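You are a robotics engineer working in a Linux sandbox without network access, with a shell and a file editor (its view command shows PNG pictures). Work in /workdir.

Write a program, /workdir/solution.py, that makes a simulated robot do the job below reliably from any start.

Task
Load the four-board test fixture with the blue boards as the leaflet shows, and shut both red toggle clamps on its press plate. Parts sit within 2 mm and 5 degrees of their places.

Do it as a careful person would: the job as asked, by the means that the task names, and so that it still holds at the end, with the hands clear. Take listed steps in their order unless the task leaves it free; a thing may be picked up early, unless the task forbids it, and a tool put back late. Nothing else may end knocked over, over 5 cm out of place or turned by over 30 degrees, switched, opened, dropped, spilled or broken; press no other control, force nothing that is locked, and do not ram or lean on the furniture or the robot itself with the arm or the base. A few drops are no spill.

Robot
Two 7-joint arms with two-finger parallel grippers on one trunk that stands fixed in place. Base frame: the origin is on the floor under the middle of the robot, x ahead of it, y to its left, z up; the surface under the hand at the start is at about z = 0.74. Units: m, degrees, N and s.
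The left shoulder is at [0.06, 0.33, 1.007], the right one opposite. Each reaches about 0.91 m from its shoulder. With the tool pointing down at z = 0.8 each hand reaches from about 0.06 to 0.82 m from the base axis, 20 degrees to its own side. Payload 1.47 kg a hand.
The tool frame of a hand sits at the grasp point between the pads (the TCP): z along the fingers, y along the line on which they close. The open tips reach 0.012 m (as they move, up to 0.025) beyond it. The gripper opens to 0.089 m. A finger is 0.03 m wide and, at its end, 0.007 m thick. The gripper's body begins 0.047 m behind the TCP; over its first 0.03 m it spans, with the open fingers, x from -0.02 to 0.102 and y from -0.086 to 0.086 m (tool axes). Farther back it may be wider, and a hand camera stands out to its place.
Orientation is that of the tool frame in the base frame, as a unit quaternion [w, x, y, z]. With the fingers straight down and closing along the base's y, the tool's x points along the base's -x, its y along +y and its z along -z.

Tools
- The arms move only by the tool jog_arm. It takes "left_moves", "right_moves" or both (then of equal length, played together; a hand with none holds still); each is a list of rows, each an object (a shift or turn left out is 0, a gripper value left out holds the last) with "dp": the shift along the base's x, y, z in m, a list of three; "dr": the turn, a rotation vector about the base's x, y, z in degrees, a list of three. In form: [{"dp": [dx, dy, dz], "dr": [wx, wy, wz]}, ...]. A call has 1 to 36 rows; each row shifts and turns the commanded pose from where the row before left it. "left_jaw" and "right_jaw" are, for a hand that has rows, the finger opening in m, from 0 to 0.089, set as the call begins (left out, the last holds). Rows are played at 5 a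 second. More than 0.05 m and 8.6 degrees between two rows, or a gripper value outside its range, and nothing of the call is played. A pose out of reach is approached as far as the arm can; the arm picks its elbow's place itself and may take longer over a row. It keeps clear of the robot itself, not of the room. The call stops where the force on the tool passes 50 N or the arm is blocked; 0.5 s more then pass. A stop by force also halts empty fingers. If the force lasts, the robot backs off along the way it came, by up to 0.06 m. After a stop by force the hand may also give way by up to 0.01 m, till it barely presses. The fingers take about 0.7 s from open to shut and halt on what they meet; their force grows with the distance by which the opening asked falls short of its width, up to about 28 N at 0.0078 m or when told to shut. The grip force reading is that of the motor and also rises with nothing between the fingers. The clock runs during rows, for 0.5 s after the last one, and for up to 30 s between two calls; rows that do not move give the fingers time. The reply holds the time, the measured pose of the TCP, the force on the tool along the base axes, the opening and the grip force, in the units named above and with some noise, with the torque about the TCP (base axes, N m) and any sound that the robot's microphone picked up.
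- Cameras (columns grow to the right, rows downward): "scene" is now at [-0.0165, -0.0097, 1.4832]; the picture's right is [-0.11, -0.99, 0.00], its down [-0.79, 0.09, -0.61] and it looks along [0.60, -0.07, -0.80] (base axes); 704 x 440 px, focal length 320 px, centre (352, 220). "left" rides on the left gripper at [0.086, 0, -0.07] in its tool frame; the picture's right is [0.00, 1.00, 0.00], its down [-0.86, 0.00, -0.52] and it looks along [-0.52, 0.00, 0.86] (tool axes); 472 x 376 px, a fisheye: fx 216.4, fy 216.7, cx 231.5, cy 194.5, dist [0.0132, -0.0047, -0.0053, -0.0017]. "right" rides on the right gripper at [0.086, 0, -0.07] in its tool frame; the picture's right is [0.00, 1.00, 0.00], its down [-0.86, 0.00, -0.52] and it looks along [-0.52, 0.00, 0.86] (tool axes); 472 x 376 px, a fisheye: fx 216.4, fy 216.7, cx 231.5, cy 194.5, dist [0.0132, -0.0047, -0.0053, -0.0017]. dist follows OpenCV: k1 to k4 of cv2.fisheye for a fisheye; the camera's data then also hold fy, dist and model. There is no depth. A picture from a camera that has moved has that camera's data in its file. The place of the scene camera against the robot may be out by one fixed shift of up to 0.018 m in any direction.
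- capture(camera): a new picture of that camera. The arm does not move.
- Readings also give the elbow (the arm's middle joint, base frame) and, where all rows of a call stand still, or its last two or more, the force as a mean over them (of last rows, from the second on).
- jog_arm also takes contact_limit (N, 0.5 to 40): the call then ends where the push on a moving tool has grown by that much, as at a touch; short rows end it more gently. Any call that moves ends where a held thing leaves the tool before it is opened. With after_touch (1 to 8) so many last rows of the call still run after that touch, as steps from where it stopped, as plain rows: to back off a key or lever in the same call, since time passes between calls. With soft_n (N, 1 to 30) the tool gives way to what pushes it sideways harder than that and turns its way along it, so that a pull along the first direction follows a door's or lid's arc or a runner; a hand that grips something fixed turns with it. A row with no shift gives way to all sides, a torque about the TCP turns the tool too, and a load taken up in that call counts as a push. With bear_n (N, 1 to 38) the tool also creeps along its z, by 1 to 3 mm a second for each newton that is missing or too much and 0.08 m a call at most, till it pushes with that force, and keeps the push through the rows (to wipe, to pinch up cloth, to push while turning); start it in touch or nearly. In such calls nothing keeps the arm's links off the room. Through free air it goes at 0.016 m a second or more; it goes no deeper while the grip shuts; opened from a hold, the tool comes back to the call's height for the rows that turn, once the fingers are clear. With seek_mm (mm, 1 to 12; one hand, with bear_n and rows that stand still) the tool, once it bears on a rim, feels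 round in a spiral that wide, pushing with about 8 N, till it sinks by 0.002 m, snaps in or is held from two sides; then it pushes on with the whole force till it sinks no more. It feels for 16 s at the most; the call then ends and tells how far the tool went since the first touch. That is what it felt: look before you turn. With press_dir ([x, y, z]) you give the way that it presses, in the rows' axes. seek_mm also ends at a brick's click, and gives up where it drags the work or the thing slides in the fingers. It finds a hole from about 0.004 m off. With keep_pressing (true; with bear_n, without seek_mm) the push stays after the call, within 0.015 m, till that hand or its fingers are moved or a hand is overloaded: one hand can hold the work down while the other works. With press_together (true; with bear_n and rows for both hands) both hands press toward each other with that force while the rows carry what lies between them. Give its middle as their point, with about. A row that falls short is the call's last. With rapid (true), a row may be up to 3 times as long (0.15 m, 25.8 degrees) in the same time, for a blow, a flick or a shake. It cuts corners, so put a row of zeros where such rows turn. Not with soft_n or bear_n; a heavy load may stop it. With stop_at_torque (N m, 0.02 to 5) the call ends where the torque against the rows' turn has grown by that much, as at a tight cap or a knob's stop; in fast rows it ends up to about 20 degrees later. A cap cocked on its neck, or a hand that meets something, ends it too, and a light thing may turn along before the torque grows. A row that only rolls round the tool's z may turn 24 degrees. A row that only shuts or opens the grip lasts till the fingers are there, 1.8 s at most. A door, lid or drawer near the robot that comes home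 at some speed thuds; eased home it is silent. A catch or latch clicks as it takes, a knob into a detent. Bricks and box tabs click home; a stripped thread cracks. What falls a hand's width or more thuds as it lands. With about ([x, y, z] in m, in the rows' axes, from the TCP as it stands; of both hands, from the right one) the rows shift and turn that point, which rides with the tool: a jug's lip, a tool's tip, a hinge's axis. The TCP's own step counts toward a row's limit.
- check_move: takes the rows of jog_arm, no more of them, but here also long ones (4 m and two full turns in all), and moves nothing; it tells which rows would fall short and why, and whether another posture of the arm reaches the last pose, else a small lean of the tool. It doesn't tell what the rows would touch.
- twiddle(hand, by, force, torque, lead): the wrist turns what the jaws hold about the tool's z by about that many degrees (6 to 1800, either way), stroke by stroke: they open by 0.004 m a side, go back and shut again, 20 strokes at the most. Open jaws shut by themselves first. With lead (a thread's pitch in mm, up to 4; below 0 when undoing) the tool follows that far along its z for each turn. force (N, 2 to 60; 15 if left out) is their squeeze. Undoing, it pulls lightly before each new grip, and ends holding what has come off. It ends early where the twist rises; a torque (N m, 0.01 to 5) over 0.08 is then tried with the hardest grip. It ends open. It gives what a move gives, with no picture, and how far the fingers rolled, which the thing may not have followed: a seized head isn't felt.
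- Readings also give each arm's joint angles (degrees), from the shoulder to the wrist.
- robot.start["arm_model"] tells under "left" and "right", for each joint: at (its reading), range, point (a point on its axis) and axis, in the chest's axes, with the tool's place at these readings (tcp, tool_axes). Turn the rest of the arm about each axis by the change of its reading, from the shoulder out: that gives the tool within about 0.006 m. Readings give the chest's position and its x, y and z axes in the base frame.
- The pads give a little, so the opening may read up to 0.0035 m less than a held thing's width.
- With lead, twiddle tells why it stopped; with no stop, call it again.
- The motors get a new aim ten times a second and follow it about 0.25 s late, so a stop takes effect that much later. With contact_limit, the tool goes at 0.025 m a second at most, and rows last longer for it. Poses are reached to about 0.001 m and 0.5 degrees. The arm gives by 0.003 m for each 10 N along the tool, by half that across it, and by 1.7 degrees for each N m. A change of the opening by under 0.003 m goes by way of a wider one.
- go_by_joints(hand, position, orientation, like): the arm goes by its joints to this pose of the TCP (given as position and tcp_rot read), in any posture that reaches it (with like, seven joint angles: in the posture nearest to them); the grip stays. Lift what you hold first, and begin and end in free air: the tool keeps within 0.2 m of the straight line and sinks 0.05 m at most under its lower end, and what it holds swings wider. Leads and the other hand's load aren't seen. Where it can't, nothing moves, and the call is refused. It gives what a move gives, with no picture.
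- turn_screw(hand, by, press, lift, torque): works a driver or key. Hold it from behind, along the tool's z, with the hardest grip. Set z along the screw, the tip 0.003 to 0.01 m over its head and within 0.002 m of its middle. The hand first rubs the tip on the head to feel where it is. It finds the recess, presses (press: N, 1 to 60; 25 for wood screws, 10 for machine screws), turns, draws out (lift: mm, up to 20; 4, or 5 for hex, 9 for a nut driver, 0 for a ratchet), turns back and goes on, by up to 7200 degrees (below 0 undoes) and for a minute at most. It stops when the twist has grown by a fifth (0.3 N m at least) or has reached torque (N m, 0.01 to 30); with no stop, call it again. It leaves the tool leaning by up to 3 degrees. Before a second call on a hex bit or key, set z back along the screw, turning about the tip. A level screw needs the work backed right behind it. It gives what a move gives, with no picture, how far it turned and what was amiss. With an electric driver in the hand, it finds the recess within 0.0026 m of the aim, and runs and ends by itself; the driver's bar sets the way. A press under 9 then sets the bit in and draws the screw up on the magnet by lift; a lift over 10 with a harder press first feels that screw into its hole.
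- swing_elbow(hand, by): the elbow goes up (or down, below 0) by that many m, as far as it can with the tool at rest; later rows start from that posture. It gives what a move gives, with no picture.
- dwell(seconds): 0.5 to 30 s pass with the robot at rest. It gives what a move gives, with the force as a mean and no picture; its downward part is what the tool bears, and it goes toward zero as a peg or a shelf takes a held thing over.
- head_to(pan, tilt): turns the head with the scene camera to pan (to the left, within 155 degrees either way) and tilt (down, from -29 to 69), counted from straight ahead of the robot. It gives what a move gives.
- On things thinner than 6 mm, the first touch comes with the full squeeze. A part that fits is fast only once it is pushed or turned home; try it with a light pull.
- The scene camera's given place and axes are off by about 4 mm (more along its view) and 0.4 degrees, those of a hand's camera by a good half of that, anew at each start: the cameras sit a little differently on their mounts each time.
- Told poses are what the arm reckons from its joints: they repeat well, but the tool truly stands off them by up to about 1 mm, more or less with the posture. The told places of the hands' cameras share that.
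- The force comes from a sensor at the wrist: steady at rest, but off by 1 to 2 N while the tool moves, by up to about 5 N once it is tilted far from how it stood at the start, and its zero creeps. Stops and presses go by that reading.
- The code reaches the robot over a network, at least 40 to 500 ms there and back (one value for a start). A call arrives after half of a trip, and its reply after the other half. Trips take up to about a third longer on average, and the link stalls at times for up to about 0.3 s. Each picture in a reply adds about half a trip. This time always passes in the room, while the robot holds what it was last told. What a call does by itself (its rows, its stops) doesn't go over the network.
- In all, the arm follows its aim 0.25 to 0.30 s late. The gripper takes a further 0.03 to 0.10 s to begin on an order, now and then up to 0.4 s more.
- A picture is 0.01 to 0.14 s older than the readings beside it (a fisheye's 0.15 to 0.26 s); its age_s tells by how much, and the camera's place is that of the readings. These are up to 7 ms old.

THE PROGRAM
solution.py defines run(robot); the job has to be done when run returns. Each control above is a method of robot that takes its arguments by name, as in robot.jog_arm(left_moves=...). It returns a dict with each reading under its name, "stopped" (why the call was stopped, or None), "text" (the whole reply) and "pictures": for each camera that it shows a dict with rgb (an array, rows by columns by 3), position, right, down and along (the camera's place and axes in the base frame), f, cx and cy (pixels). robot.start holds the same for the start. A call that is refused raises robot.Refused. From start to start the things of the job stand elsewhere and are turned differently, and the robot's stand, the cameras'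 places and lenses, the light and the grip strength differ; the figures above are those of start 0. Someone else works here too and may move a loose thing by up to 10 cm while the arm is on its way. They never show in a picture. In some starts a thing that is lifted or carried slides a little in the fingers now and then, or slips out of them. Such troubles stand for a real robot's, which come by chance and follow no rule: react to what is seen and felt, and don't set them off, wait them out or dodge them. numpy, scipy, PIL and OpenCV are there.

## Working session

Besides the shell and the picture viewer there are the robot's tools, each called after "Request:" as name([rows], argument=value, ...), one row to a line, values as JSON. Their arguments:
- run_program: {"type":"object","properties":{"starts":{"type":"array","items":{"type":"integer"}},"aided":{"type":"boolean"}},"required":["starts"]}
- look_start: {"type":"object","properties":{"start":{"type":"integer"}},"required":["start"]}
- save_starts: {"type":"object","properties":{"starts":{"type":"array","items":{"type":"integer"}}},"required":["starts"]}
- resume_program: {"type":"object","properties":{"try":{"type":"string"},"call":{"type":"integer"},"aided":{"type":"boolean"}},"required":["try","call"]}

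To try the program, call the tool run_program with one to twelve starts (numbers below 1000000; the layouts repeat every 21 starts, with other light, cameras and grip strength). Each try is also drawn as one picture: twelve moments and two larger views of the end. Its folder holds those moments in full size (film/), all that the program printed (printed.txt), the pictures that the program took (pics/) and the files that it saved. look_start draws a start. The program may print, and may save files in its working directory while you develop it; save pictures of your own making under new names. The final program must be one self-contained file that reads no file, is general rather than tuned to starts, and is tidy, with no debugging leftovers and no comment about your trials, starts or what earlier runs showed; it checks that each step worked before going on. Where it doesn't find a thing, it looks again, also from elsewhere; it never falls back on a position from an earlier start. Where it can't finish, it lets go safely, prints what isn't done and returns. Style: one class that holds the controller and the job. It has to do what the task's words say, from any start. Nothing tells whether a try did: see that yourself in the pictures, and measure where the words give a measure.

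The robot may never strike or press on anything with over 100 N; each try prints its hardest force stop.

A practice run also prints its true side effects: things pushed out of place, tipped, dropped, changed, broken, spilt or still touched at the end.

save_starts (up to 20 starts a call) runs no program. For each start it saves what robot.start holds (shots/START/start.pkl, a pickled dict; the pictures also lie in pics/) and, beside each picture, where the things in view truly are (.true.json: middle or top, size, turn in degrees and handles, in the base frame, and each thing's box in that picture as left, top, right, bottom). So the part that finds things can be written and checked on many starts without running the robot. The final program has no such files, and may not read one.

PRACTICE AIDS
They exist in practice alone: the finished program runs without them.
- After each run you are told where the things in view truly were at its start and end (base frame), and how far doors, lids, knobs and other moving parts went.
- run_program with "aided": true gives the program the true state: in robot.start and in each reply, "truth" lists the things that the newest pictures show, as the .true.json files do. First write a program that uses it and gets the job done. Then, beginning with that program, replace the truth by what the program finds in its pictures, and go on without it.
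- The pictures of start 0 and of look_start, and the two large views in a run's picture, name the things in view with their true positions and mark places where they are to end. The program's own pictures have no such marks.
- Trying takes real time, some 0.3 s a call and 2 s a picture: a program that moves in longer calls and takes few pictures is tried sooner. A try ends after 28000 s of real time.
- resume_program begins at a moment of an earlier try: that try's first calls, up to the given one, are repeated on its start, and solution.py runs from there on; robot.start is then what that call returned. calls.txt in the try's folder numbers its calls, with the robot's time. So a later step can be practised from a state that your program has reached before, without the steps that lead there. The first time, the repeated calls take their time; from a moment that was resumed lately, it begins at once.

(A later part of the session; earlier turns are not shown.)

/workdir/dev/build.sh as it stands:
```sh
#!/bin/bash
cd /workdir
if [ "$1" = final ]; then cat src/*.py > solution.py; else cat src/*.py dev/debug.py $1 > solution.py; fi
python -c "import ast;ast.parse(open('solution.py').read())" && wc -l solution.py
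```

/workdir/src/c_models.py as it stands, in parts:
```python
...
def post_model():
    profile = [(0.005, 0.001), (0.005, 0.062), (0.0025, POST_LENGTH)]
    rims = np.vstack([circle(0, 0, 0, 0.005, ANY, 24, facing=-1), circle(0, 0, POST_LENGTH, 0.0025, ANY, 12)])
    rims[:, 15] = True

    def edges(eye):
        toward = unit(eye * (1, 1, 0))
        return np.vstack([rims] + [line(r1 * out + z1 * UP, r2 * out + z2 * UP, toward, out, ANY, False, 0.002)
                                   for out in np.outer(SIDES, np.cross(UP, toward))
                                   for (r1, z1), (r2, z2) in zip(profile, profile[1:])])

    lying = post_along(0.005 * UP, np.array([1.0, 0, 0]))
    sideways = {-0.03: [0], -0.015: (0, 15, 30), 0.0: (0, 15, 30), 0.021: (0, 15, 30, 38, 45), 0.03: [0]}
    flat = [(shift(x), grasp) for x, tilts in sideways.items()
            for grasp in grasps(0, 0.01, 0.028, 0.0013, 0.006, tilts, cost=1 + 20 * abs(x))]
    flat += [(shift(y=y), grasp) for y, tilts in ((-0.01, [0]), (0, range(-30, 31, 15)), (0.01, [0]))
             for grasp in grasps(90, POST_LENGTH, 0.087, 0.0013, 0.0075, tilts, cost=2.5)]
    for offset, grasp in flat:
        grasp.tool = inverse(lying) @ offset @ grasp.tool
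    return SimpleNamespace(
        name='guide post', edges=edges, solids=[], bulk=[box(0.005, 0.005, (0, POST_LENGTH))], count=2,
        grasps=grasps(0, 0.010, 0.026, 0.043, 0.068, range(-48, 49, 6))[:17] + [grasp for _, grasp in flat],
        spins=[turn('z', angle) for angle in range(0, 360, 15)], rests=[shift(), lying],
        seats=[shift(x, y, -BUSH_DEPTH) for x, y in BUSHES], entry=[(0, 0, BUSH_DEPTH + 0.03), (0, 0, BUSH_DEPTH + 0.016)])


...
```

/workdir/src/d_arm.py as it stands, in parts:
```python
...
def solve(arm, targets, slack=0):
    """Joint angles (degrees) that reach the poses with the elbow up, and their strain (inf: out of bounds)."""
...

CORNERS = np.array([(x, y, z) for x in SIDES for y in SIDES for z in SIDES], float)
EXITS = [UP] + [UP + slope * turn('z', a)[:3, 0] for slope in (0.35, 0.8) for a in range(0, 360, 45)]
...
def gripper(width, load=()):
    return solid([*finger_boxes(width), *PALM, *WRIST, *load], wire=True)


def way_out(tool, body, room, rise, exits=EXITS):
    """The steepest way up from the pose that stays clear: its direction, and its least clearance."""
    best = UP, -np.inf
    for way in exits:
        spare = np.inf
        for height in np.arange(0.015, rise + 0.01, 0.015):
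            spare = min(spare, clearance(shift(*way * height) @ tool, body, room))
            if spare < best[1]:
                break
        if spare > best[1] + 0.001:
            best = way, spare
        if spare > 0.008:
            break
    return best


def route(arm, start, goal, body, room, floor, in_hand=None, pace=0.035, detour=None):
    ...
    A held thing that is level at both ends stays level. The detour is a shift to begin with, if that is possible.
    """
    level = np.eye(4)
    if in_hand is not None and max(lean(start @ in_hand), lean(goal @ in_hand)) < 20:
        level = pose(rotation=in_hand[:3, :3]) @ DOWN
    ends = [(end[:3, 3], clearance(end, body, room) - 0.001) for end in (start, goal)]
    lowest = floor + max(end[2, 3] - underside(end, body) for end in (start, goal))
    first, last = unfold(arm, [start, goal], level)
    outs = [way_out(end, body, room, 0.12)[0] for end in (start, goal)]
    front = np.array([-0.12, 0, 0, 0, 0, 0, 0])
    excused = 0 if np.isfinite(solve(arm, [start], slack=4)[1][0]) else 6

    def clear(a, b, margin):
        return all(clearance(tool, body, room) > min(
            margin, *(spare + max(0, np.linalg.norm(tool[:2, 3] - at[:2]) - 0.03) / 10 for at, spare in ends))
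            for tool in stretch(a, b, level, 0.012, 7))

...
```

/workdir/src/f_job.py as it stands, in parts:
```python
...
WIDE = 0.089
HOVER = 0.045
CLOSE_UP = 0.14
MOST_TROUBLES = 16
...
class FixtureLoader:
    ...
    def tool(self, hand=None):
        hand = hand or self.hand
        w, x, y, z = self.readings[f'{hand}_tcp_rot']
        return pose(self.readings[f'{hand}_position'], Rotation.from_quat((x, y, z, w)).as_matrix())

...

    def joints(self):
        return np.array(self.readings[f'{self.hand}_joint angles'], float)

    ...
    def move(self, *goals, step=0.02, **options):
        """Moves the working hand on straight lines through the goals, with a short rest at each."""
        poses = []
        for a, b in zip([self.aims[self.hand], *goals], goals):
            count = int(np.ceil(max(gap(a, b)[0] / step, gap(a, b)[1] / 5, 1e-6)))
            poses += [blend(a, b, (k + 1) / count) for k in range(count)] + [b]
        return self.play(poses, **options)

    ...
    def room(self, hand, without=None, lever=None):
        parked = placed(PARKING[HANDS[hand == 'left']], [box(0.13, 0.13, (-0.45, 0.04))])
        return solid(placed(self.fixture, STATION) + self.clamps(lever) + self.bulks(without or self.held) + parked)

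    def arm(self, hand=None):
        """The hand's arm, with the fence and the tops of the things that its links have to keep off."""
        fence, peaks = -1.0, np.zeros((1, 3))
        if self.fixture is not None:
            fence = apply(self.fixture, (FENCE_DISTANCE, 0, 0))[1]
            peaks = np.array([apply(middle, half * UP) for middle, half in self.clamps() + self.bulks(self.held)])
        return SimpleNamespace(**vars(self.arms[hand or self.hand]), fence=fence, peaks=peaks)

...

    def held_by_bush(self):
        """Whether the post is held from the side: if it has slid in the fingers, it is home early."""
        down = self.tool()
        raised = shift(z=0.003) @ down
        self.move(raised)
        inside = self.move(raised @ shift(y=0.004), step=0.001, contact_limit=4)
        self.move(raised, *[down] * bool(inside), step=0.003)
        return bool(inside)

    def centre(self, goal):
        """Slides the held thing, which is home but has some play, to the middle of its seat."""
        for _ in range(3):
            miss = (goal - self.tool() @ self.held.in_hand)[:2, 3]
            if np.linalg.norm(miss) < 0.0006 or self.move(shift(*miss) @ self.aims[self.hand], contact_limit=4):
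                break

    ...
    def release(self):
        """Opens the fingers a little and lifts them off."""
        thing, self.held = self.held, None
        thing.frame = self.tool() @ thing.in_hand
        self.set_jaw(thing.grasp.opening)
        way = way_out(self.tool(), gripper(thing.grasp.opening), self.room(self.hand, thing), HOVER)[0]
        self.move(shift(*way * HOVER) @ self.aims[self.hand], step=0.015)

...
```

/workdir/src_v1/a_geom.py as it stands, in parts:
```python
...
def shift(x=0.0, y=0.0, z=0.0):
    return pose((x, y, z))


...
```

```bash
cd /workdir; python - <<'E'
p='src/f_job.py'; s=open(p).read()
old=s[s.index("    def held_by_bush(self):"):s.index("    def centre(self, goal):")]
new='''    def held_by_bush(self):
        """Whether the post is held from the side: if it has slid in the fingers, it is home early."""
        down = self.tool()
        raised = shift(z=0.003) @ down
        self.move(raised)
        before = self.force()
        stopped = self.move(raised @ shift(y=0.004), step=0.001, contact_limit=4)
        inside = bool(stopped) or (before - self.force()) @ raised[:3, 1] > 2
        self.move(raised, *[down] * inside, step=0.003)
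        return inside

'''
new=new.replace("inside = bool(stopped) or (before - self.force()) @ raised[:3, 1] > 2","inside = bool(stopped or (before - self.force()) @ raised[:3, 1] > 2)")
s=s.replace(old,new)
s=s.replace('''    def joints(self):''','''    def force(self):
        return np.array(self.readings[f'{self.hand}_contact_force'], float)

    def joints(self):''')
s=s.replace('''        way = way_out(self.tool(), gripper(thing.grasp.opening), self.room(self.hand, thing), HOVER)[0]
''','''        tool, room = self.tool(), self.room(self.hand, thing)
        way = way_out(tool, gripper(thing.grasp.opening), room, HOVER, open_exits(self.arm(), tool))[0]
''')
s=s.replace("HOVER = 0.045\n","")
open(p,'w').write(s)
p='src/d_arm.py'; s=open(p).read()
s=s.replace('''def way_out(tool''','''def open_exits(arm, tool):
    """The ways up from the pose along which the arm stays within its bounds."""
    strains = solve(arm, [shift(*way * HOVER) @ tool for way in EXITS], slack=6)[1]
    return [way for way, strain in zip(EXITS, strains) if np.isfinite(strain)] or EXITS


def way_out(tool''')
s=s.replace("outs = [way_out(end, body, room, 0.12)[0] for end in (start, goal)]","outs = [way_out(end, body, room, 0.12, open_exits(arm, end))[0] for end in (start, goal)]")
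s=s.replace("CORNERS = np.array(","HOVER = 0.045\nCORNERS = np.array(")
open(p,'w').write(s)
p='src/c_models.py'; s=open(p).read()
s=s.replace("BUSH_DEPTH + 0.016)","BUSH_DEPTH + 0.021)")
open(p,'w').write(s)
E
cat dev/t_plan.py; time python dev/t_plan.py 0 2 3 10 11 15 17 19 2>&1 | cut -c1-200 | tail -70
```

```text
exec(open('dev/lib.py').read())
def setup(s):
    st=pickle.load(open(f'shots/{s}/start.pkl','rb')); T=truth(s)
    L=FixtureLoader(SimpleNamespace(start=st))
    pv=np.mean([np.array(t['pivot'])+(0,-.135 if 'first' in t['name'] else .135,0) for t in T if 'toggle' in t['name']],0); L.adopt(shift(pv[0],pv[1],.782)@turn('z',-90)); L.things.append(SimpleNamespace(model=LEAFLET,frame=L.fixture@shift(.017,.113,-.042)@turn('z',-5),seat=None)); L.tool=lambda hand=None: PARKING[hand or L.hand]
    h=L.fixture[:2,3]+(.12,-.3); L.things.append(SimpleNamespace(model=HOLDER,frame=shift(*h,.74)@turn('z',90),seat=None))
    for d in (.025,-.025): L.things.append(SimpleNamespace(model=POST,frame=shift(h[0],h[1]+d,.744),seat=None))
    for t in T:
        m={'timer board':BOARD,'probe nest':NEST,'press plate':PLATE}.get(t['name'])
        if m: L.things.append(SimpleNamespace(model=m,frame=shift(*t['centre'][:2],.74 if m is not BOARD else t['centre'][2]-.009)@turn('z',t['yaw']),seat=None))
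    return L
if __name__=='__main__':
  for s in map(int,sys.argv[1:]):
    L=setup(s); out=f'{s} {L.fixture[:2,3].round(2)}: '; t0=time.time()
    for m in (POST,NEST,BOARD,PLATE):
        free=list(range(len(m.seats)))
        for th in L.known(m):
            fr=free[:1] if m is POST else free
            p=L.plan(th,[L.fixture@m.seats[k] for k in fr],m.entry)
            if p is None: out+=f' {m.name}:NONE'; k=free[0]
            else: k=fr[p.goal]; L.hand=p.hand; out+=f' {m.name.split()[-1][:2]}{k}{p.hand[0]}[{p.cost:.1f} t{180-lean(p.take):.0f}]'
            free.remove(k); th.frame=L.fixture@m.seats[k]
    for side in SIDES:
        try: h,g=L.plan_lever(side); out+=f' lever{h[0]}'
        except RuntimeError: out+=' lever:NONE'
    print(out,round(time.time()-t0,1),flush=True)
0 [ 0.64 -0.05]:  po0r[1.0 t12] po1r[0.2 t0] ne0l[0.9 t5] bo2l[0.0 t0] bo3l[1.0 t14] bo0l[0.6 t0] bo1r[0.6 t0] pl0r[0.2 t0] leverl leverr 6.0
2 [ 0.69 -0.05]:  po0r[1.5 t30] po1r[0.6 t12] ne0l[1.0 t15] bo2l[0.4 t0] bo3l[0.6 t14] bo1r[2.5 t7] bo0r[0.8 t21] pl0r[0.5 t5] leverl leverr 6.4
3 [ 0.64 -0.05]:  po0r[1.0 t12] po1r[0.2 t0] ne0l[0.9 t5] bo2l[0.0 t0] bo0r[0.9 t14] bo1r[0.3 t7] bo3r[0.4 t0] pl0r[0.2 t0] leverl leverr 5.5
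10 [0.64 0.1 ]:  po0r[2.2 t42] po1r[0.3 t6] ne0l[0.6 t0] bo1l[0.6 t14] bo0l[0.3 t7] bo2l[0.0 t0] bo3l[0.6 t0] pl0r[0.9 t10] leverl leverr 5.4
11 [0.64 0.05]:  po0r[1.5 t30] po1r[0.3 t6] ne0l[0.4 t0] bo3l[0.5 t7] bo0l[0.5 t0] bo2r[1.7 t21] bo1r[0.3 t0] pl0r[0.8 t10] leverl leverr 8.1
15 [0.69 0.  ]:  po0r[2.0 t36] po1r[0.6 t12] ne0l[1.0 t10] bo2l[0.2 t0] bo3l[1.1 t28] bo0l[0.6 t7] bo1r[0.8 t7] pl0r[0.8 t5] leverl leverr 4.9
17 [ 0.69 -0.1 ]:  po0r[1.4 t24] po1r[0.7 t12] probe nest:NONE bo1r[0.3 t0] bo2r[0.5 t0] bo3r[0.2 t0] bo0r[0.5 t14] pl0r[0.3 t0] leverl leverr 5.5
19 [0.64 0.1 ]:  po0r[2.2 t42] po1r[0.3 t6] ne0l[1.2 t15] bo3l[0.7 t14] bo0l[0.6 t0] bo2l[0.1 t0] bo1l[0.2 t0] pl0r[1.0 t15] leverl leverr 6.4
real	0m49.105s
user	0m54.148s
sys	0m0.206s
```

```bash
cd /workdir; dev/build.sh
```

```text
1859 solution.py
```

Request:
run_program(starts=[19,31,42,49,57,101,102,103,104,105,106,107])

```text
start 19: the program ran to its end; ended at 484 s after 209 calls; force stops 0; side effects: none; picture: runs/018_start19/film.png
truly, at the start (base frame, m): guide post middle [0.758, -0.175, 0.78], turned 90.0 degrees; guide post middle [0.758, -0.225, 0.78], turned 90.0 degrees; probe nest middle [0.608, 0.447, 0.752], turned 92.0 degrees; timer board middle [0.356, 0.166, 0.749], turned 63.0 degrees; timer board middle [0.476, 0.192, 0.757], turned 84.0 degrees; timer board middle [0.511, 0.013, 0.757], turned -80.0 degrees; timer board middle [0.401, -0.066, 0.749], turned -107.0 degrees; press plate middle [0.546, -0.282, 0.772], turned 140.0 degrees; second clamp bar middle [0.638, -0.038, 0.871], turned to 88.0 degrees (shut 0.0, open 88.0); second toggle clamp middle [0.638, -0.077, 0.854], turned to 58.0 degrees (shut 0.0, open 58.0); first clamp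 bar middle [0.638, 0.238, 0.871], turned to 88.0 degrees (shut 0.0, open 88.0); first toggle clamp middle [0.638, 0.278, 0.854], turned to 58.0 degrees (shut 0.0, open 58.0)
truly, at the end (base frame, m): guide post middle [0.69, 0.206, 0.8], turned 90.0 degrees; probe nest middle [0.638, 0.1, 0.794], turned -90.0 degrees; timer board middle [0.607, 0.048, 0.802], turned -90.0 degrees; timer board middle [0.669, 0.048, 0.802], turned -90.0 degrees; timer board middle [0.607, 0.152, 0.802], turned -90.0 degrees; timer board middle [0.669, 0.152, 0.802], turned -90.0 degrees; press plate middle [0.638, 0.1, 0.819], turned -90.0 degrees; first toggle clamp middle [0.638, 0.235, 0.877], turned to -0.0 degrees (shut 0.0, open 58.0); first clamp bar middle [0.638, 0.213, 0.835], turned to 0.0 degrees (shut 0.0, open 88.0)
truly, parts that move: second clamp bar turns from 0 (shut) to 88 (open) degrees: 88 at the start, 0 to 88 on the way, 0 at the end; second toggle clamp turns from 0 (shut) to 58 (open) degrees: 58 at the start, -0 to 58 on the way, -0 at the end; first clamp bar turns from 0 (shut) to 88 (open) degrees: 88 at the start, 0 to 88 on the way, 0 at the end; first toggle clamp turns from 0 (shut) to 58 (open) degrees: 58 at the start, -0 to 58 on the way, -0 at the end
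#147 Trouble: the board slipped out of the fingers.
#209 The fixture is loaded and both clamps are shut.
#209 cpu 43.513198749

start 31: the program ran to its end; ended at 440 s after 194 calls; force stops 0; side effects: none; picture: runs/018_start31/film.png
truly, at the start (base frame, m): guide post middle [0.758, -0.175, 0.78], turned 90.0 degrees; guide post middle [0.758, -0.225, 0.78], turned 90.0 degrees; probe nest middle [0.679, 0.496, 0.752], turned -52.0 degrees; timer board middle [0.377, 0.183, 0.749], turned 159.0 degrees; timer board middle [0.476, 0.353, 0.749], turned -14.0 degrees; timer board middle [0.517, 0.047, 0.755], turned -90.0 degrees; timer board middle [0.476, 0.163, 0.757], turned 114.0 degrees; press plate middle [0.542, -0.226, 0.772], turned -29.0 degrees; second clamp bar middle [0.638, -0.038, 0.871], turned to 88.0 degrees (shut 0.0, open 88.0); second toggle clamp middle [0.638, -0.077, 0.854], turned to 58.0 degrees (shut 0.0, open 58.0); first clamp bar middle [0.638, 0.238, 0.871], turned to 88.0 degrees (shut 0.0, open 88.0); first toggle clamp middle [0.638, 0.277, 0.854], turned to 58.0 degrees (shut 0.0, open 58.0)
truly, at the end (base frame, m): guide post middle [0.69, 0.206, 0.801], turned 90.0 degrees; probe nest middle [0.638, 0.1, 0.794], turned -90.0 degrees; timer board middle [0.607, 0.049, 0.802], turned -90.0 degrees; timer board middle [0.669, 0.152, 0.802], turned -90.0 degrees; timer board middle [0.607, 0.153, 0.802], turned -90.0 degrees; timer board middle [0.669, 0.049, 0.802], turned -90.0 degrees; press plate middle [0.639, 0.099, 0.819], turned -90.0 degrees; first toggle clamp middle [0.638, 0.235, 0.877], turned to -0.0 degrees (shut 0.0, open 58.0); first clamp bar middle [0.638, 0.213, 0.835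], turned to 0.0 degrees (shut 0.0, open 88.0)
truly, parts that move: second clamp bar turns from 0 (shut) to 88 (open) degrees: 88 at the start, 0 to 88 on the way, 0 at the end; second toggle clamp turns from 0 (shut) to 58 (open) degrees: 58 at the start, -0 to 58 on the way, -0 at the end; first clamp bar turns from 0 (shut) to 88 (open) degrees: 88 at the start, 0 to 88 on the way, 0 at the end; first toggle clamp turns from 0 (shut) to 58 (open) degrees: 58 at the start, -0 to 58 on the way, -0 at the end
#152 Trouble: the press plate is no longer where it was.
#194 The fixture is loaded and both clamps are shut.
#194 cpu 40.099386185

start 42: the program ran to its end; ended at 895 s after 325 calls; force stops 0; side effects: none; picture: runs/018_start42/film.png
truly, at the start (base frame, m): guide post middle [0.758, -0.325, 0.78], turned 90.0 degrees; guide post middle [0.758, -0.375, 0.78], turned 90.0 degrees; probe nest middle [0.572, 0.298, 0.752], turned 142.0 degrees; timer board middle [0.369, -0.109, 0.749], turned -90.0 degrees; timer board middle [0.356, -0.209, 0.749], turned -170.0 degrees; timer board middle [0.349, -0.004, 0.749], turned 110.0 degrees; timer board middle [0.474, -0.047, 0.757], turned -132.0 degrees; press plate middle [0.579, -0.439, 0.772], turned -96.0 degrees; second clamp bar middle [0.638, -0.188, 0.871], turned to 88.0 degrees (shut 0.0, open 88.0); second toggle clamp middle [0.638, -0.227, 0.854], turned to 58.0 degrees (shut 0.0, open 58.0); first clamp bar middle [0.638, 0.088, 0.871], turned to 88.0 degrees (shut 0.0, open 88.0); first toggle clamp middle [0.638, 0.128, 0.854], turned to 58.0 degrees (shut 0.0, open 58.0)
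truly, at the end (base frame, m): guide post middle [0.69, -0.156, 0.801], turned 147.0 degrees; guide post middle [0.69, 0.056, 0.801], turned 169.0 degrees; probe nest middle [0.638, -0.049, 0.794], turned -90.0 degrees; timer board middle [0.606, -0.101, 0.802], turned -90.0 degrees; timer board middle [0.668, -0.101, 0.802], turned -90.0 degrees; timer board middle [0.668, 0.003, 0.802], turned -90.0 degrees; timer board middle [0.607, 0.002, 0.802], turned -90.0 degrees; press plate middle [0.638, -0.051, 0.819], turned -90.0 degrees; second toggle clamp middle [0.638, -0.185, 0.877], turned to -0.0 degrees (shut 0.0, open 58.0); second clamp bar middle [0.638, -0.163, 0.835], turned to 0.0 degrees (shut 0.0, open 88.0); first toggle clamp middle [0.638, 0.085, 0.877], turned to -0.0 degrees (shut 0.0, open 58.0)
truly, parts that move: second clamp bar turns from 0 (shut) to 88 (open) degrees: 88 at the start, 0 to 88 on the way, 0 at the end; second toggle clamp turns from 0 (shut) to 58 (open) degrees: 58 at the start, -0 to 58 on the way, -0 at the end; first clamp bar turns from 0 (shut) to 88 (open) degrees: 88 at the start, 0 to 88 on the way, 0 at the end; first toggle clamp turns from 0 (shut) to 58 (open) degrees: 58 at the start, -0 to 58 on the way, -0 at the end
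#30 Trouble: the guide post slipped out of the fingers.
#76 Trouble: the guide post slipped out of the fingers.
#102 Trouble: the guide post slipped out of the fingers.
#152 Trouble: the guide post was not seen in its bush.
#219 Trouble: the board slipped out of the fingers.
#297 Trouble: the press plate was not seen to sit right.
#325 The fixture is loaded and both clamps are shut.
#325 cpu 140.90217656

start 49: the program ran to its end; ended at 396 s after 173 calls; force stops 0; side effects: none; picture: runs/018_start49/film.png
truly, at the start (base frame, m): guide post middle [0.758, -0.325, 0.78], turned 90.0 degrees; guide post middle [0.758, -0.375, 0.78], turned 90.0 degrees; probe nest middle [0.669, 0.321, 0.752], turned -173.0 degrees; timer board middle [0.346, -0.063, 0.749], turned -176.0 degrees; timer board middle [0.382, 0.027, 0.749], turned 108.0 degrees; timer board middle [0.491, -0.078, 0.758], turned 32.0 degrees; timer board middle [0.404, -0.16, 0.749], turned -86.0 degrees; press plate middle [0.548, -0.435, 0.772], turned -157.0 degrees; first clamp bar middle [0.638, 0.088, 0.871], turned to 88.0 degrees (shut 0.0, open 88.0); first toggle clamp middle [0.638, 0.128, 0.854], turned to 58.0 degrees (shut 0.0, open 58.0); second clamp bar middle [0.638, -0.188, 0.871], turned to 88.0 degrees (shut 0.0, open 88.0); second toggle clamp middle [0.638, -0.227, 0.854], turned to 58.0 degrees (shut 0.0, open 58.0)
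truly, at the end (base frame, m): guide post middle [0.69, 0.056, 0.8], turned 86.0 degrees; guide post middle [0.69, -0.156, 0.8], turned 29.0 degrees; probe nest middle [0.639, -0.051, 0.794], turned -90.0 degrees; timer board middle [0.607, 0.002, 0.802], turned -90.0 degrees; timer board middle [0.67, -0.102, 0.802], turned -90.0 degrees; timer board middle [0.607, -0.103, 0.802], turned -90.0 degrees; timer board middle [0.67, 0.002, 0.802], turned -90.0 degrees; press plate middle [0.638, -0.05, 0.819], turned -90.0 degrees; second toggle clamp middle [0.638, -0.185, 0.877], turned to -0.0 degrees (shut 0.0, open 58.0); second clamp bar middle [0.638, -0.163, 0.835], turned to 0.0 degrees (shut 0.0, open 88.0); first toggle clamp middle [0.638, 0.085, 0.877], turned to -0.0 degrees (shut 0.0, open 58.0)
truly, parts that move: first clamp bar turns from 0 (shut) to 88 (open) degrees: 88 at the start, 0 to 88 on the way, 0 at the end; first toggle clamp turns from 0 (shut) to 58 (open) degrees: 58 at the start, -0 to 58 on the way, -0 at the end; second clamp bar turns from 0 (shut) to 88 (open) degrees: 88 at the start, 0 to 88 on the way, 0 at the end; second toggle clamp turns from 0 (shut) to 58 (open) degrees: 58 at the start, -0 to 58 on the way, -0 at the end
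#173 The fixture is loaded and both clamps are shut.
#173 cpu 34.39074341

start 57: the program ran to its end; ended at 1655 s after 457 calls; force stops 1, the hardest at 50 N; side effects: none; picture: runs/018_start57/film.png
truly, at the start (base frame, m): guide post middle [0.808, -0.275, 0.78], turned 90.0 degrees; guide post middle [0.808, -0.325, 0.78], turned 90.0 degrees; probe nest middle [0.549, 0.376, 0.752], turned 114.0 degrees; timer board middle [0.498, 0.117, 0.754], turned -122.0 degrees; timer board middle [0.719, 0.242, 0.749], turned -61.0 degrees; timer board middle [0.549, -0.136, 0.758], turned 14.0 degrees; timer board middle [0.421, -0.107, 0.749], turned -119.0 degrees; press plate middle [0.477, -0.309, 0.772], turned 161.0 degrees; second clamp bar middle [0.688, -0.138, 0.871], turned to 88.0 degrees (shut 0.0, open 88.0); second toggle clamp middle [0.688, -0.177, 0.854], turned to 58.0 degrees (shut 0.0, open 58.0); first clamp bar middle [0.688, 0.138, 0.871], turned to 88.0 degrees (shut 0.0, open 88.0); first toggle clamp middle [0.688, 0.178, 0.854], turned to 58.0 degrees (shut 0.0, open 58.0)
truly, at the end (base frame, m): guide post middle [0.455, 0.203, 0.745], turned 161.0 degrees; guide post middle [0.595, -0.347, 0.745], turned 8.0 degrees; probe nest middle [0.561, 0.372, 0.752], turned 116.0 degrees; timer board middle [0.498, 0.117, 0.754], turned -122.0 degrees; timer board middle [0.719, 0.242, 0.749], turned -61.0 degrees; timer board middle [0.549, -0.136, 0.758], turned 14.0 degrees; timer board middle [0.421, -0.107, 0.749], turned -119.0 degrees; press plate middle [0.477, -0.309, 0.772], turned 161.0 degrees; first toggle clamp middle [0.688, 0.178, 0.854], turned to 58.0 degrees (shut 0.0, open 58.0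); second toggle clamp middle [0.688, -0.177, 0.854], turned to 58.0 degrees (shut 0.0, open 58.0); first clamp bar middle [0.688, 0.138, 0.871], turned to 88.0 degrees (shut 0.0, open 88.0); second clamp bar middle [0.688, -0.138, 0.871], turned to 88.0 degrees (shut 0.0, open 88.0)
truly, parts that move: second clamp bar turns from 0 (shut) to 88 (open) degrees: 88 at the start, 88 to 88 on the way, 88 at the end; second toggle clamp turns from 0 (shut) to 58 (open) degrees: 58 at the start, 58 to 58 on the way, 58 at the end; first clamp bar turns from 0 (shut) to 88 (open) degrees: 88 at the start, 88 to 88 on the way, 88 at the end; first toggle clamp turns from 0 (shut) to 58 (open) degrees: 58 at the start, 58 to 58 on the way, 58 at the end
#29 Trouble: the guide post slipped out of the fingers.
#123 Trouble: the guide post does not go home.
#136 Trouble: the fingers missed the guide post.
#164 Trouble: the fingers missed the guide post.
#194 Trouble: there is no way to grasp the guide post.
#221 Trouble: the fingers missed the guide post.
#248 Trouble: there is no way to grasp the guide post.
#276 Trouble: the fingers missed the guide post.
#298 Trouble: there is no way to grasp the guide post.
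#326 Trouble: the fingers missed the guide post.
#360 Trouble: there is no way to grasp the guide post.
#387 Trouble: the fingers missed the guide post.
#388 Trouble: the left hand did not get there: it fell short.
#408 Trouble: there is no way to grasp the guide post.
#435 Trouble: the fingers missed the guide post.
#456 Trouble: there is no way to grasp the guide post.
#457 Not done: guide post not in place; probe nest not in place; board not in place; press plate not in place; left clamp not shut; right clamp not shut
#457 cpu 407.190321678

start 101: the program ran to its end; ended at 472 s after 199 calls; force stops 0; side effects: none; picture: runs/018_start101/film.png
truly, at the start (base frame, m): guide post middle [0.808, -0.375, 0.78], turned 90.0 degrees; guide post middle [0.808, -0.425, 0.78], turned 90.0 degrees; probe nest middle [0.687, 0.184, 0.752], turned 4.0 degrees; timer board middle [0.458, 0.05, 0.749], turned 164.0 degrees; timer board middle [0.547, -0.038, 0.758], turned 52.0 degrees; timer board middle [0.554, -0.183, 0.758], turned -122.0 degrees; timer board middle [0.418, -0.139, 0.749], turned -66.0 degrees; press plate middle [0.596, -0.363, 0.772], turned 162.0 degrees; first clamp bar middle [0.688, 0.038, 0.871], turned to 88.0 degrees (shut 0.0, open 88.0); first toggle clamp middle [0.688, 0.078, 0.854], turned to 58.0 degrees (shut 0.0, open 58.0); second clamp bar middle [0.688, -0.238, 0.871], turned to 88.0 degrees (shut 0.0, open 88.0); second toggle clamp middle [0.688, -0.277, 0.854], turned to 58.0 degrees (shut 0.0, open 58.0)
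truly, at the end (base frame, m): guide post middle [0.74, -0.206, 0.801], turned 90.0 degrees; guide post middle [0.74, 0.006, 0.8], turned 135.0 degrees; probe nest middle [0.689, -0.1, 0.794], turned -90.0 degrees; timer board middle [0.719, -0.152, 0.802], turned -90.0 degrees; timer board middle [0.72, -0.048, 0.802], turned -90.0 degrees; timer board middle [0.658, -0.152, 0.802], turned -90.0 degrees; timer board middle [0.658, -0.048, 0.802], turned -90.0 degrees; press plate middle [0.687, -0.099, 0.819], turned -90.0 degrees; second toggle clamp middle [0.688, -0.235, 0.877], turned to -0.0 degrees (shut 0.0, open 58.0); second clamp bar middle [0.688, -0.213, 0.835], turned to 0.0 degrees (shut 0.0, open 88.0)
truly, parts that move: first clamp bar turns from 0 (shut) to 88 (open) degrees: 88 at the start, -0.1 to 88 on the way, 0 at the end; first toggle clamp turns from 0 (shut) to 58 (open) degrees: 58 at the start, -0 to 58 on the way, -0 at the end; second clamp bar turns from 0 (shut) to 88 (open) degrees: 88 at the start, 0 to 88 on the way, 0 at the end; second toggle clamp turns from 0 (shut) to 58 (open) degrees: 58 at the start, -0 to 58 on the way, -0 at the end
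#199 The fixture is loaded and both clamps are shut.
#199 cpu 51.584783357

start 102: the program ran to its end; ended at 496 s after 218 calls; force stops 0; side effects: none; picture: runs/018_start102/film.png
truly, at the start (base frame, m): guide post middle [0.758, -0.275, 0.78], turned 90.0 degrees; guide post middle [0.758, -0.325, 0.78], turned 90.0 degrees; probe nest middle [0.532, 0.337, 0.752], turned -32.0 degrees; timer board middle [0.526, 0.091, 0.754], turned -94.0 degrees; timer board middle [0.38, -0.123, 0.749], turned 60.0 degrees; timer board middle [0.394, 0.104, 0.749], turned -53.0 degrees; timer board middle [0.494, -0.124, 0.758], turned -125.0 degrees; press plate middle [0.433, -0.321, 0.772], turned 13.0 degrees; second clamp bar middle [0.638, -0.138, 0.871], turned to 88.0 degrees (shut 0.0, open 88.0); second toggle clamp middle [0.638, -0.177, 0.854], turned to 58.0 degrees (shut 0.0, open 58.0); first clamp bar middle [0.638, 0.138, 0.871], turned to 88.0 degrees (shut 0.0, open 88.0); first toggle clamp middle [0.638, 0.178, 0.854], turned to 58.0 degrees (shut 0.0, open 58.0)
truly, at the end (base frame, m): guide post middle [0.69, 0.106, 0.8], turned 105.0 degrees; guide post middle [0.69, -0.106, 0.8], turned 75.0 degrees; probe nest middle [0.639, 0.0, 0.794], turned -90.0 degrees; timer board middle [0.669, -0.052, 0.802], turned -90.0 degrees; timer board middle [0.607, 0.052, 0.802], turned -90.0 degrees; timer board middle [0.67, 0.052, 0.802], turned -90.0 degrees; timer board middle [0.608, -0.052, 0.802], turned -90.0 degrees; press plate middle [0.638, 0.0, 0.819], turned -90.0 degrees; first toggle clamp middle [0.638, 0.135, 0.877], turned to -0.0 degrees (shut 0.0, open 58.0); second toggle clamp middle [0.638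, -0.135, 0.877], turned to -0.0 degrees (shut 0.0, open 58.0); first clamp bar middle [0.638, 0.113, 0.835], turned to 0.0 degrees (shut 0.0, open 88.0); second clamp bar middle [0.638, -0.113, 0.835], turned to 0.0 degrees (shut 0.0, open 88.0)
truly, parts that move: second clamp bar turns from 0 (shut) to 88 (open) degrees: 88 at the start, 0 to 88 on the way, 0 at the end; second toggle clamp turns from 0 (shut) to 58 (open) degrees: 58 at the start, -0 to 58 on the way, -0 at the end; first clamp bar turns from 0 (shut) to 88 (open) degrees: 88 at the start, 0 to 88 on the way, 0 at the end; first toggle clamp turns from 0 (shut) to 58 (open) degrees: 58 at the start, -0 to 58 on the way, -0 at the end
#115 Trouble: the board slipped out of the fingers.
#153 Trouble: the board was not seen to sit right.
#218 The fixture is loaded and both clamps are shut.
#218 cpu 49.248947396

start 103: the program ran to its end; ended at 440 s after 215 calls; force stops 0; side effects: none; picture: runs/018_start103/film.png
truly, at the start (base frame, m): guide post middle [0.758, -0.175, 0.78], turned 90.0 degrees; guide post middle [0.758, -0.225, 0.78], turned 90.0 degrees; probe nest middle [0.608, 0.447, 0.752], turned 92.0 degrees; timer board middle [0.356, 0.166, 0.749], turned 63.0 degrees; timer board middle [0.476, 0.192, 0.757], turned 84.0 degrees; timer board middle [0.511, 0.013, 0.757], turned -80.0 degrees; timer board middle [0.401, -0.066, 0.749], turned -107.0 degrees; press plate middle [0.546, -0.282, 0.772], turned 140.0 degrees; first clamp bar middle [0.638, 0.238, 0.871], turned to 88.0 degrees (shut 0.0, open 88.0); first toggle clamp middle [0.638, 0.277, 0.854], turned to 58.0 degrees (shut 0.0, open 58.0); second clamp bar middle [0.638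, -0.038, 0.871], turned to 88.0 degrees (shut 0.0, open 88.0); second toggle clamp middle [0.638, -0.077, 0.854], turned to 58.0 degrees (shut 0.0, open 58.0)
truly, at the end (base frame, m): guide post middle [0.69, 0.206, 0.8], turned 90.0 degrees; probe nest middle [0.638, 0.099, 0.794], turned -90.0 degrees; timer board middle [0.669, 0.047, 0.802], turned -90.0 degrees; timer board middle [0.607, 0.15, 0.802], turned -90.0 degrees; timer board middle [0.607, 0.047, 0.802], turned -90.0 degrees; timer board middle [0.668, 0.151, 0.802], turned -90.0 degrees; press plate middle [0.637, 0.1, 0.819], turned -90.0 degrees; first toggle clamp middle [0.638, 0.235, 0.877], turned to -0.0 degrees (shut 0.0, open 58.0); first clamp bar middle [0.638, 0.213, 0.835], turned to 0.0 degrees (shut 0.0, open 88.0)
truly, parts that move: first clamp bar turns from 0 (shut) to 88 (open) degrees: 88 at the start, 0 to 88 on the way, 0 at the end; first toggle clamp turns from 0 (shut) to 58 (open) degrees: 58 at the start, -0 to 58 on the way, -0 at the end; second clamp bar turns from 0 (shut) to 88 (open) degrees: 88 at the start, 0 to 88 on the way, 0 at the end; second toggle clamp turns from 0 (shut) to 58 (open) degrees: 58 at the start, -0 to 58 on the way, -0 at the end
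#163 Trouble: the board was not seen to sit right.
#215 The fixture is loaded and both clamps are shut.
#215 cpu 40.322405844

start 104: the program ran to its end; ended at 521 s after 197 calls; force stops 0; side effects: none; picture: runs/018_start104/film.png
truly, at the start (base frame, m): guide post middle [0.808, -0.225, 0.78], turned 90.0 degrees; guide post middle [0.808, -0.275, 0.78], turned 90.0 degrees; probe nest middle [0.58, 0.448, 0.752], turned -76.0 degrees; timer board middle [0.474, 0.23, 0.749], turned 121.0 degrees; timer board middle [0.571, 0.169, 0.755], turned 75.0 degrees; timer board middle [0.446, 0.117, 0.749], turned 31.0 degrees; timer board middle [0.512, -0.049, 0.755], turned 56.0 degrees; press plate middle [0.588, -0.31, 0.772], turned 73.0 degrees; second clamp bar middle [0.688, -0.088, 0.871], turned to 88.0 degrees (shut 0.0, open 88.0); first clamp bar middle [0.688, 0.188, 0.871], turned to 88.0 degrees (shut 0.0, open 88.0); second toggle clamp middle [0.688, -0.127, 0.854], turned to 58.0 degrees (shut 0.0, open 58.0); first toggle clamp middle [0.688, 0.228, 0.854], turned to 58.0 degrees (shut 0.0, open 58.0)
truly, at the end (base frame, m): guide post middle [0.74, -0.056, 0.801], turned 75.0 degrees; guide post middle [0.74, 0.156, 0.801], turned 104.0 degrees; probe nest middle [0.688, 0.049, 0.794], turned -90.0 degrees; timer board middle [0.719, 0.102, 0.802], turned -90.0 degrees; timer board middle [0.719, -0.002, 0.802], turned -90.0 degrees; timer board middle [0.657, 0.101, 0.802], turned -90.0 degrees; timer board middle [0.657, -0.003, 0.802], turned -90.0 degrees; press plate middle [0.688, 0.049, 0.819], turned -90.0 degrees; first toggle clamp middle [0.688, 0.185, 0.877], turned to -0.0 degrees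 (shut 0.0, open 58.0)
truly, parts that move: second clamp bar turns from 0 (shut) to 88 (open) degrees: 88 at the start, 0 to 88 on the way, 0 at the end; first clamp bar turns from 0 (shut) to 88 (open) degrees: 88 at the start, 0 to 88 on the way, 0 at the end; second toggle clamp turns from 0 (shut) to 58 (open) degrees: 58 at the start, -0 to 58 on the way, -0 at the end; first toggle clamp turns from 0 (shut) to 58 (open) degrees: 58 at the start, -0 to 58 on the way, -0 at the end
#197 The fixture is loaded and both clamps are shut.
#197 cpu 53.918656759

start 105: the program ran to its end; ended at 386 s after 180 calls; force stops 0; side effects: none; picture: runs/018_start105/film.png
truly, at the start (base frame, m): guide post middle [0.758, -0.325, 0.78], turned 90.0 degrees; guide post middle [0.758, -0.375, 0.78], turned 90.0 degrees; probe nest middle [0.572, 0.298, 0.752], turned 142.0 degrees; timer board middle [0.369, -0.109, 0.749], turned -90.0 degrees; timer board middle [0.356, -0.209, 0.749], turned -170.0 degrees; timer board middle [0.349, -0.004, 0.749], turned 110.0 degrees; timer board middle [0.474, -0.047, 0.757], turned -132.0 degrees; press plate middle [0.579, -0.439, 0.772], turned -96.0 degrees; first clamp bar middle [0.638, 0.088, 0.871], turned to 88.0 degrees (shut 0.0, open 88.0); first toggle clamp middle [0.638, 0.128, 0.854], turned to 58.0 degrees (shut 0.0, open 58.0); second clamp bar middle [0.638, -0.188, 0.871], turned to 88.0 degrees (shut 0.0, open 88.0); second toggle clamp middle [0.638, -0.227, 0.854], turned to 58.0 degrees (shut 0.0, open 58.0)
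truly, at the end (base frame, m): guide post middle [0.69, 0.057, 0.8], turned 147.0 degrees; guide post middle [0.689, -0.156, 0.801], turned 79.0 degrees; probe nest middle [0.637, -0.049, 0.794], turned -90.0 degrees; timer board middle [0.606, -0.101, 0.802], turned -90.0 degrees; timer board middle [0.668, -0.101, 0.802], turned -90.0 degrees; timer board middle [0.606, 0.003, 0.802], turned -90.0 degrees; timer board middle [0.668, 0.003, 0.802], turned -90.0 degrees; press plate middle [0.638, -0.049, 0.819], turned -90.0 degrees; second toggle clamp middle [0.638, -0.185, 0.877], turned to -0.0 degrees (shut 0.0, open 58.0); second clamp bar middle [0.638, -0.163, 0.835], turned to 0.0 degrees (shut 0.0, open 88.0); first toggle clamp middle [0.638, 0.085, 0.877], turned to -0.0 degrees (shut 0.0, open 58.0)
truly, parts that move: first clamp bar turns from 0 (shut) to 88 (open) degrees: 88 at the start, 0 to 88 on the way, 0 at the end; first toggle clamp turns from 0 (shut) to 58 (open) degrees: 58 at the start, -0 to 58 on the way, -0 at the end; second clamp bar turns from 0 (shut) to 88 (open) degrees: 88 at the start, 0 to 88 on the way, 0 at the end; second toggle clamp turns from 0 (shut) to 58 (open) degrees: 58 at the start, -0 to 58 on the way, -0 at the end
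#72 Trouble: the probe nest was not seen to sit right.
#180 The fixture is loaded and both clamps are shut.
#180 cpu 34.317357893

start 106: the program ran to its end; ended at 525 s after 214 calls; force stops 0; side effects: none; picture: runs/018_start106/film.png
truly, at the start (base frame, m): guide post middle [0.758, -0.275, 0.78], turned 90.0 degrees; guide post middle [0.758, -0.325, 0.78], turned 90.0 degrees; probe nest middle [0.526, 0.39, 0.752], turned 157.0 degrees; timer board middle [0.564, 0.22, 0.749], turned -91.0 degrees; timer board middle [0.358, -0.006, 0.749], turned 7.0 degrees; timer board middle [0.649, 0.233, 0.749], turned -18.0 degrees; timer board middle [0.496, -0.04, 0.758], turned -130.0 degrees; press plate middle [0.502, -0.337, 0.772], turned -152.0 degrees; first clamp bar middle [0.638, 0.138, 0.871], turned to 88.0 degrees (shut 0.0, open 88.0); second clamp bar middle [0.638, -0.138, 0.871], turned to 88.0 degrees (shut 0.0, open 88.0); first toggle clamp middle [0.638, 0.177, 0.854], turned to 58.0 degrees (shut 0.0, open 58.0); second toggle clamp middle [0.638, -0.177, 0.854], turned to 58.0 degrees (shut 0.0, open 58.0)
truly, at the end (base frame, m): guide post middle [0.69, 0.106, 0.801], turned 103.0 degrees; probe nest middle [0.637, 0.001, 0.794], turned -90.0 degrees; timer board middle [0.668, -0.051, 0.802], turned -90.0 degrees; timer board middle [0.668, 0.052, 0.802], turned -90.0 degrees; timer board middle [0.606, -0.052, 0.802], turned -90.0 degrees; timer board middle [0.606, 0.052, 0.802], turned -90.0 degrees; press plate middle [0.637, 0.0, 0.819], turned -90.0 degrees; first toggle clamp middle [0.638, 0.135, 0.877], turned to -0.0 degrees (shut 0.0, open 58.0); second toggle clamp middle [0.638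, -0.135, 0.877], turned to -0.0 degrees (shut 0.0, open 58.0); first clamp bar middle [0.638, 0.113, 0.835], turned to 0.0 degrees (shut 0.0, open 88.0); second clamp bar middle [0.638, -0.113, 0.835], turned to 0.0 degrees (shut 0.0, open 88.0)
truly, parts that move: first clamp bar turns from 0 (shut) to 88 (open) degrees: 88 at the start, 0 to 88 on the way, 0 at the end; second clamp bar turns from 0 (shut) to 88 (open) degrees: 88 at the start, 0 to 88 on the way, 0 at the end; first toggle clamp turns from 0 (shut) to 58 (open) degrees: 58 at the start, -0 to 58 on the way, -0 at the end; second toggle clamp turns from 0 (shut) to 58 (open) degrees: 58 at the start, -0 to 58 on the way, -0 at the end
#214 The fixture is loaded and both clamps are shut.
#214 cpu 51.735897425

start 107: the program ran to its end; ended at 467 s after 203 calls; force stops 0; side effects: none; picture: runs/018_start107/film.png
truly, at the start (base frame, m): guide post middle [0.808, -0.325, 0.78], turned 90.0 degrees; guide post middle [0.808, -0.375, 0.78], turned 90.0 degrees; probe nest middle [0.59, 0.299, 0.752], turned -6.0 degrees; timer board middle [0.432, 0.156, 0.749], turned 12.0 degrees; timer board middle [0.496, 0.055, 0.754], turned 59.0 degrees; timer board middle [0.734, -0.294, 0.749], turned 21.0 degrees; timer board middle [0.428, -0.067, 0.749], turned -7.0 degrees; press plate middle [0.537, -0.403, 0.772], turned 58.0 degrees; first clamp bar middle [0.688, 0.088, 0.871], turned to 88.0 degrees (shut 0.0, open 88.0); first toggle clamp middle [0.688, 0.128, 0.854], turned to 58.0 degrees (shut 0.0, open 58.0); second clamp bar middle [0.688, -0.188, 0.871], turned to 88.0 degrees (shut 0.0, open 88.0)
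truly, at the end (base frame, m): guide post middle [0.74, 0.056, 0.8], turned 105.0 degrees; guide post middle [0.74, -0.156, 0.8], turned 90.0 degrees; probe nest middle [0.688, -0.05, 0.794], turned -90.0 degrees; timer board middle [0.657, -0.102, 0.802], turned -90.0 degrees; timer board middle [0.718, -0.101, 0.802], turned -90.0 degrees; timer board middle [0.719, 0.002, 0.802], turned -90.0 degrees; timer board middle [0.656, 0.002, 0.802], turned -90.0 degrees; press plate middle [0.688, -0.049, 0.819], turned -90.0 degrees; second toggle clamp middle [0.688, -0.185, 0.877], turned to -0.0 degrees (shut 0.0, open 58.0)
truly, parts that move: first clamp bar turns from 0 (shut) to 88 (open) degrees: 88 at the start, 0 to 88 on the way, 0 at the end; first toggle clamp turns from 0 (shut) to 58 (open) degrees: 58 at the start, -0 to 58 on the way, -0 at the end; second clamp bar turns from 0 (shut) to 88 (open) degrees: 88 at the start, 0 to 88 on the way, 0 at the end; second toggle clamp turns from 0 (shut) to 58 (open) degrees: 58 at the start, -0 to 58 on the way, -0 at the end
#84 Trouble: the probe nest slipped out of the fingers.
#203 The fixture is loaded and both clamps are shut.
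#203 cpu 39.443960121
```

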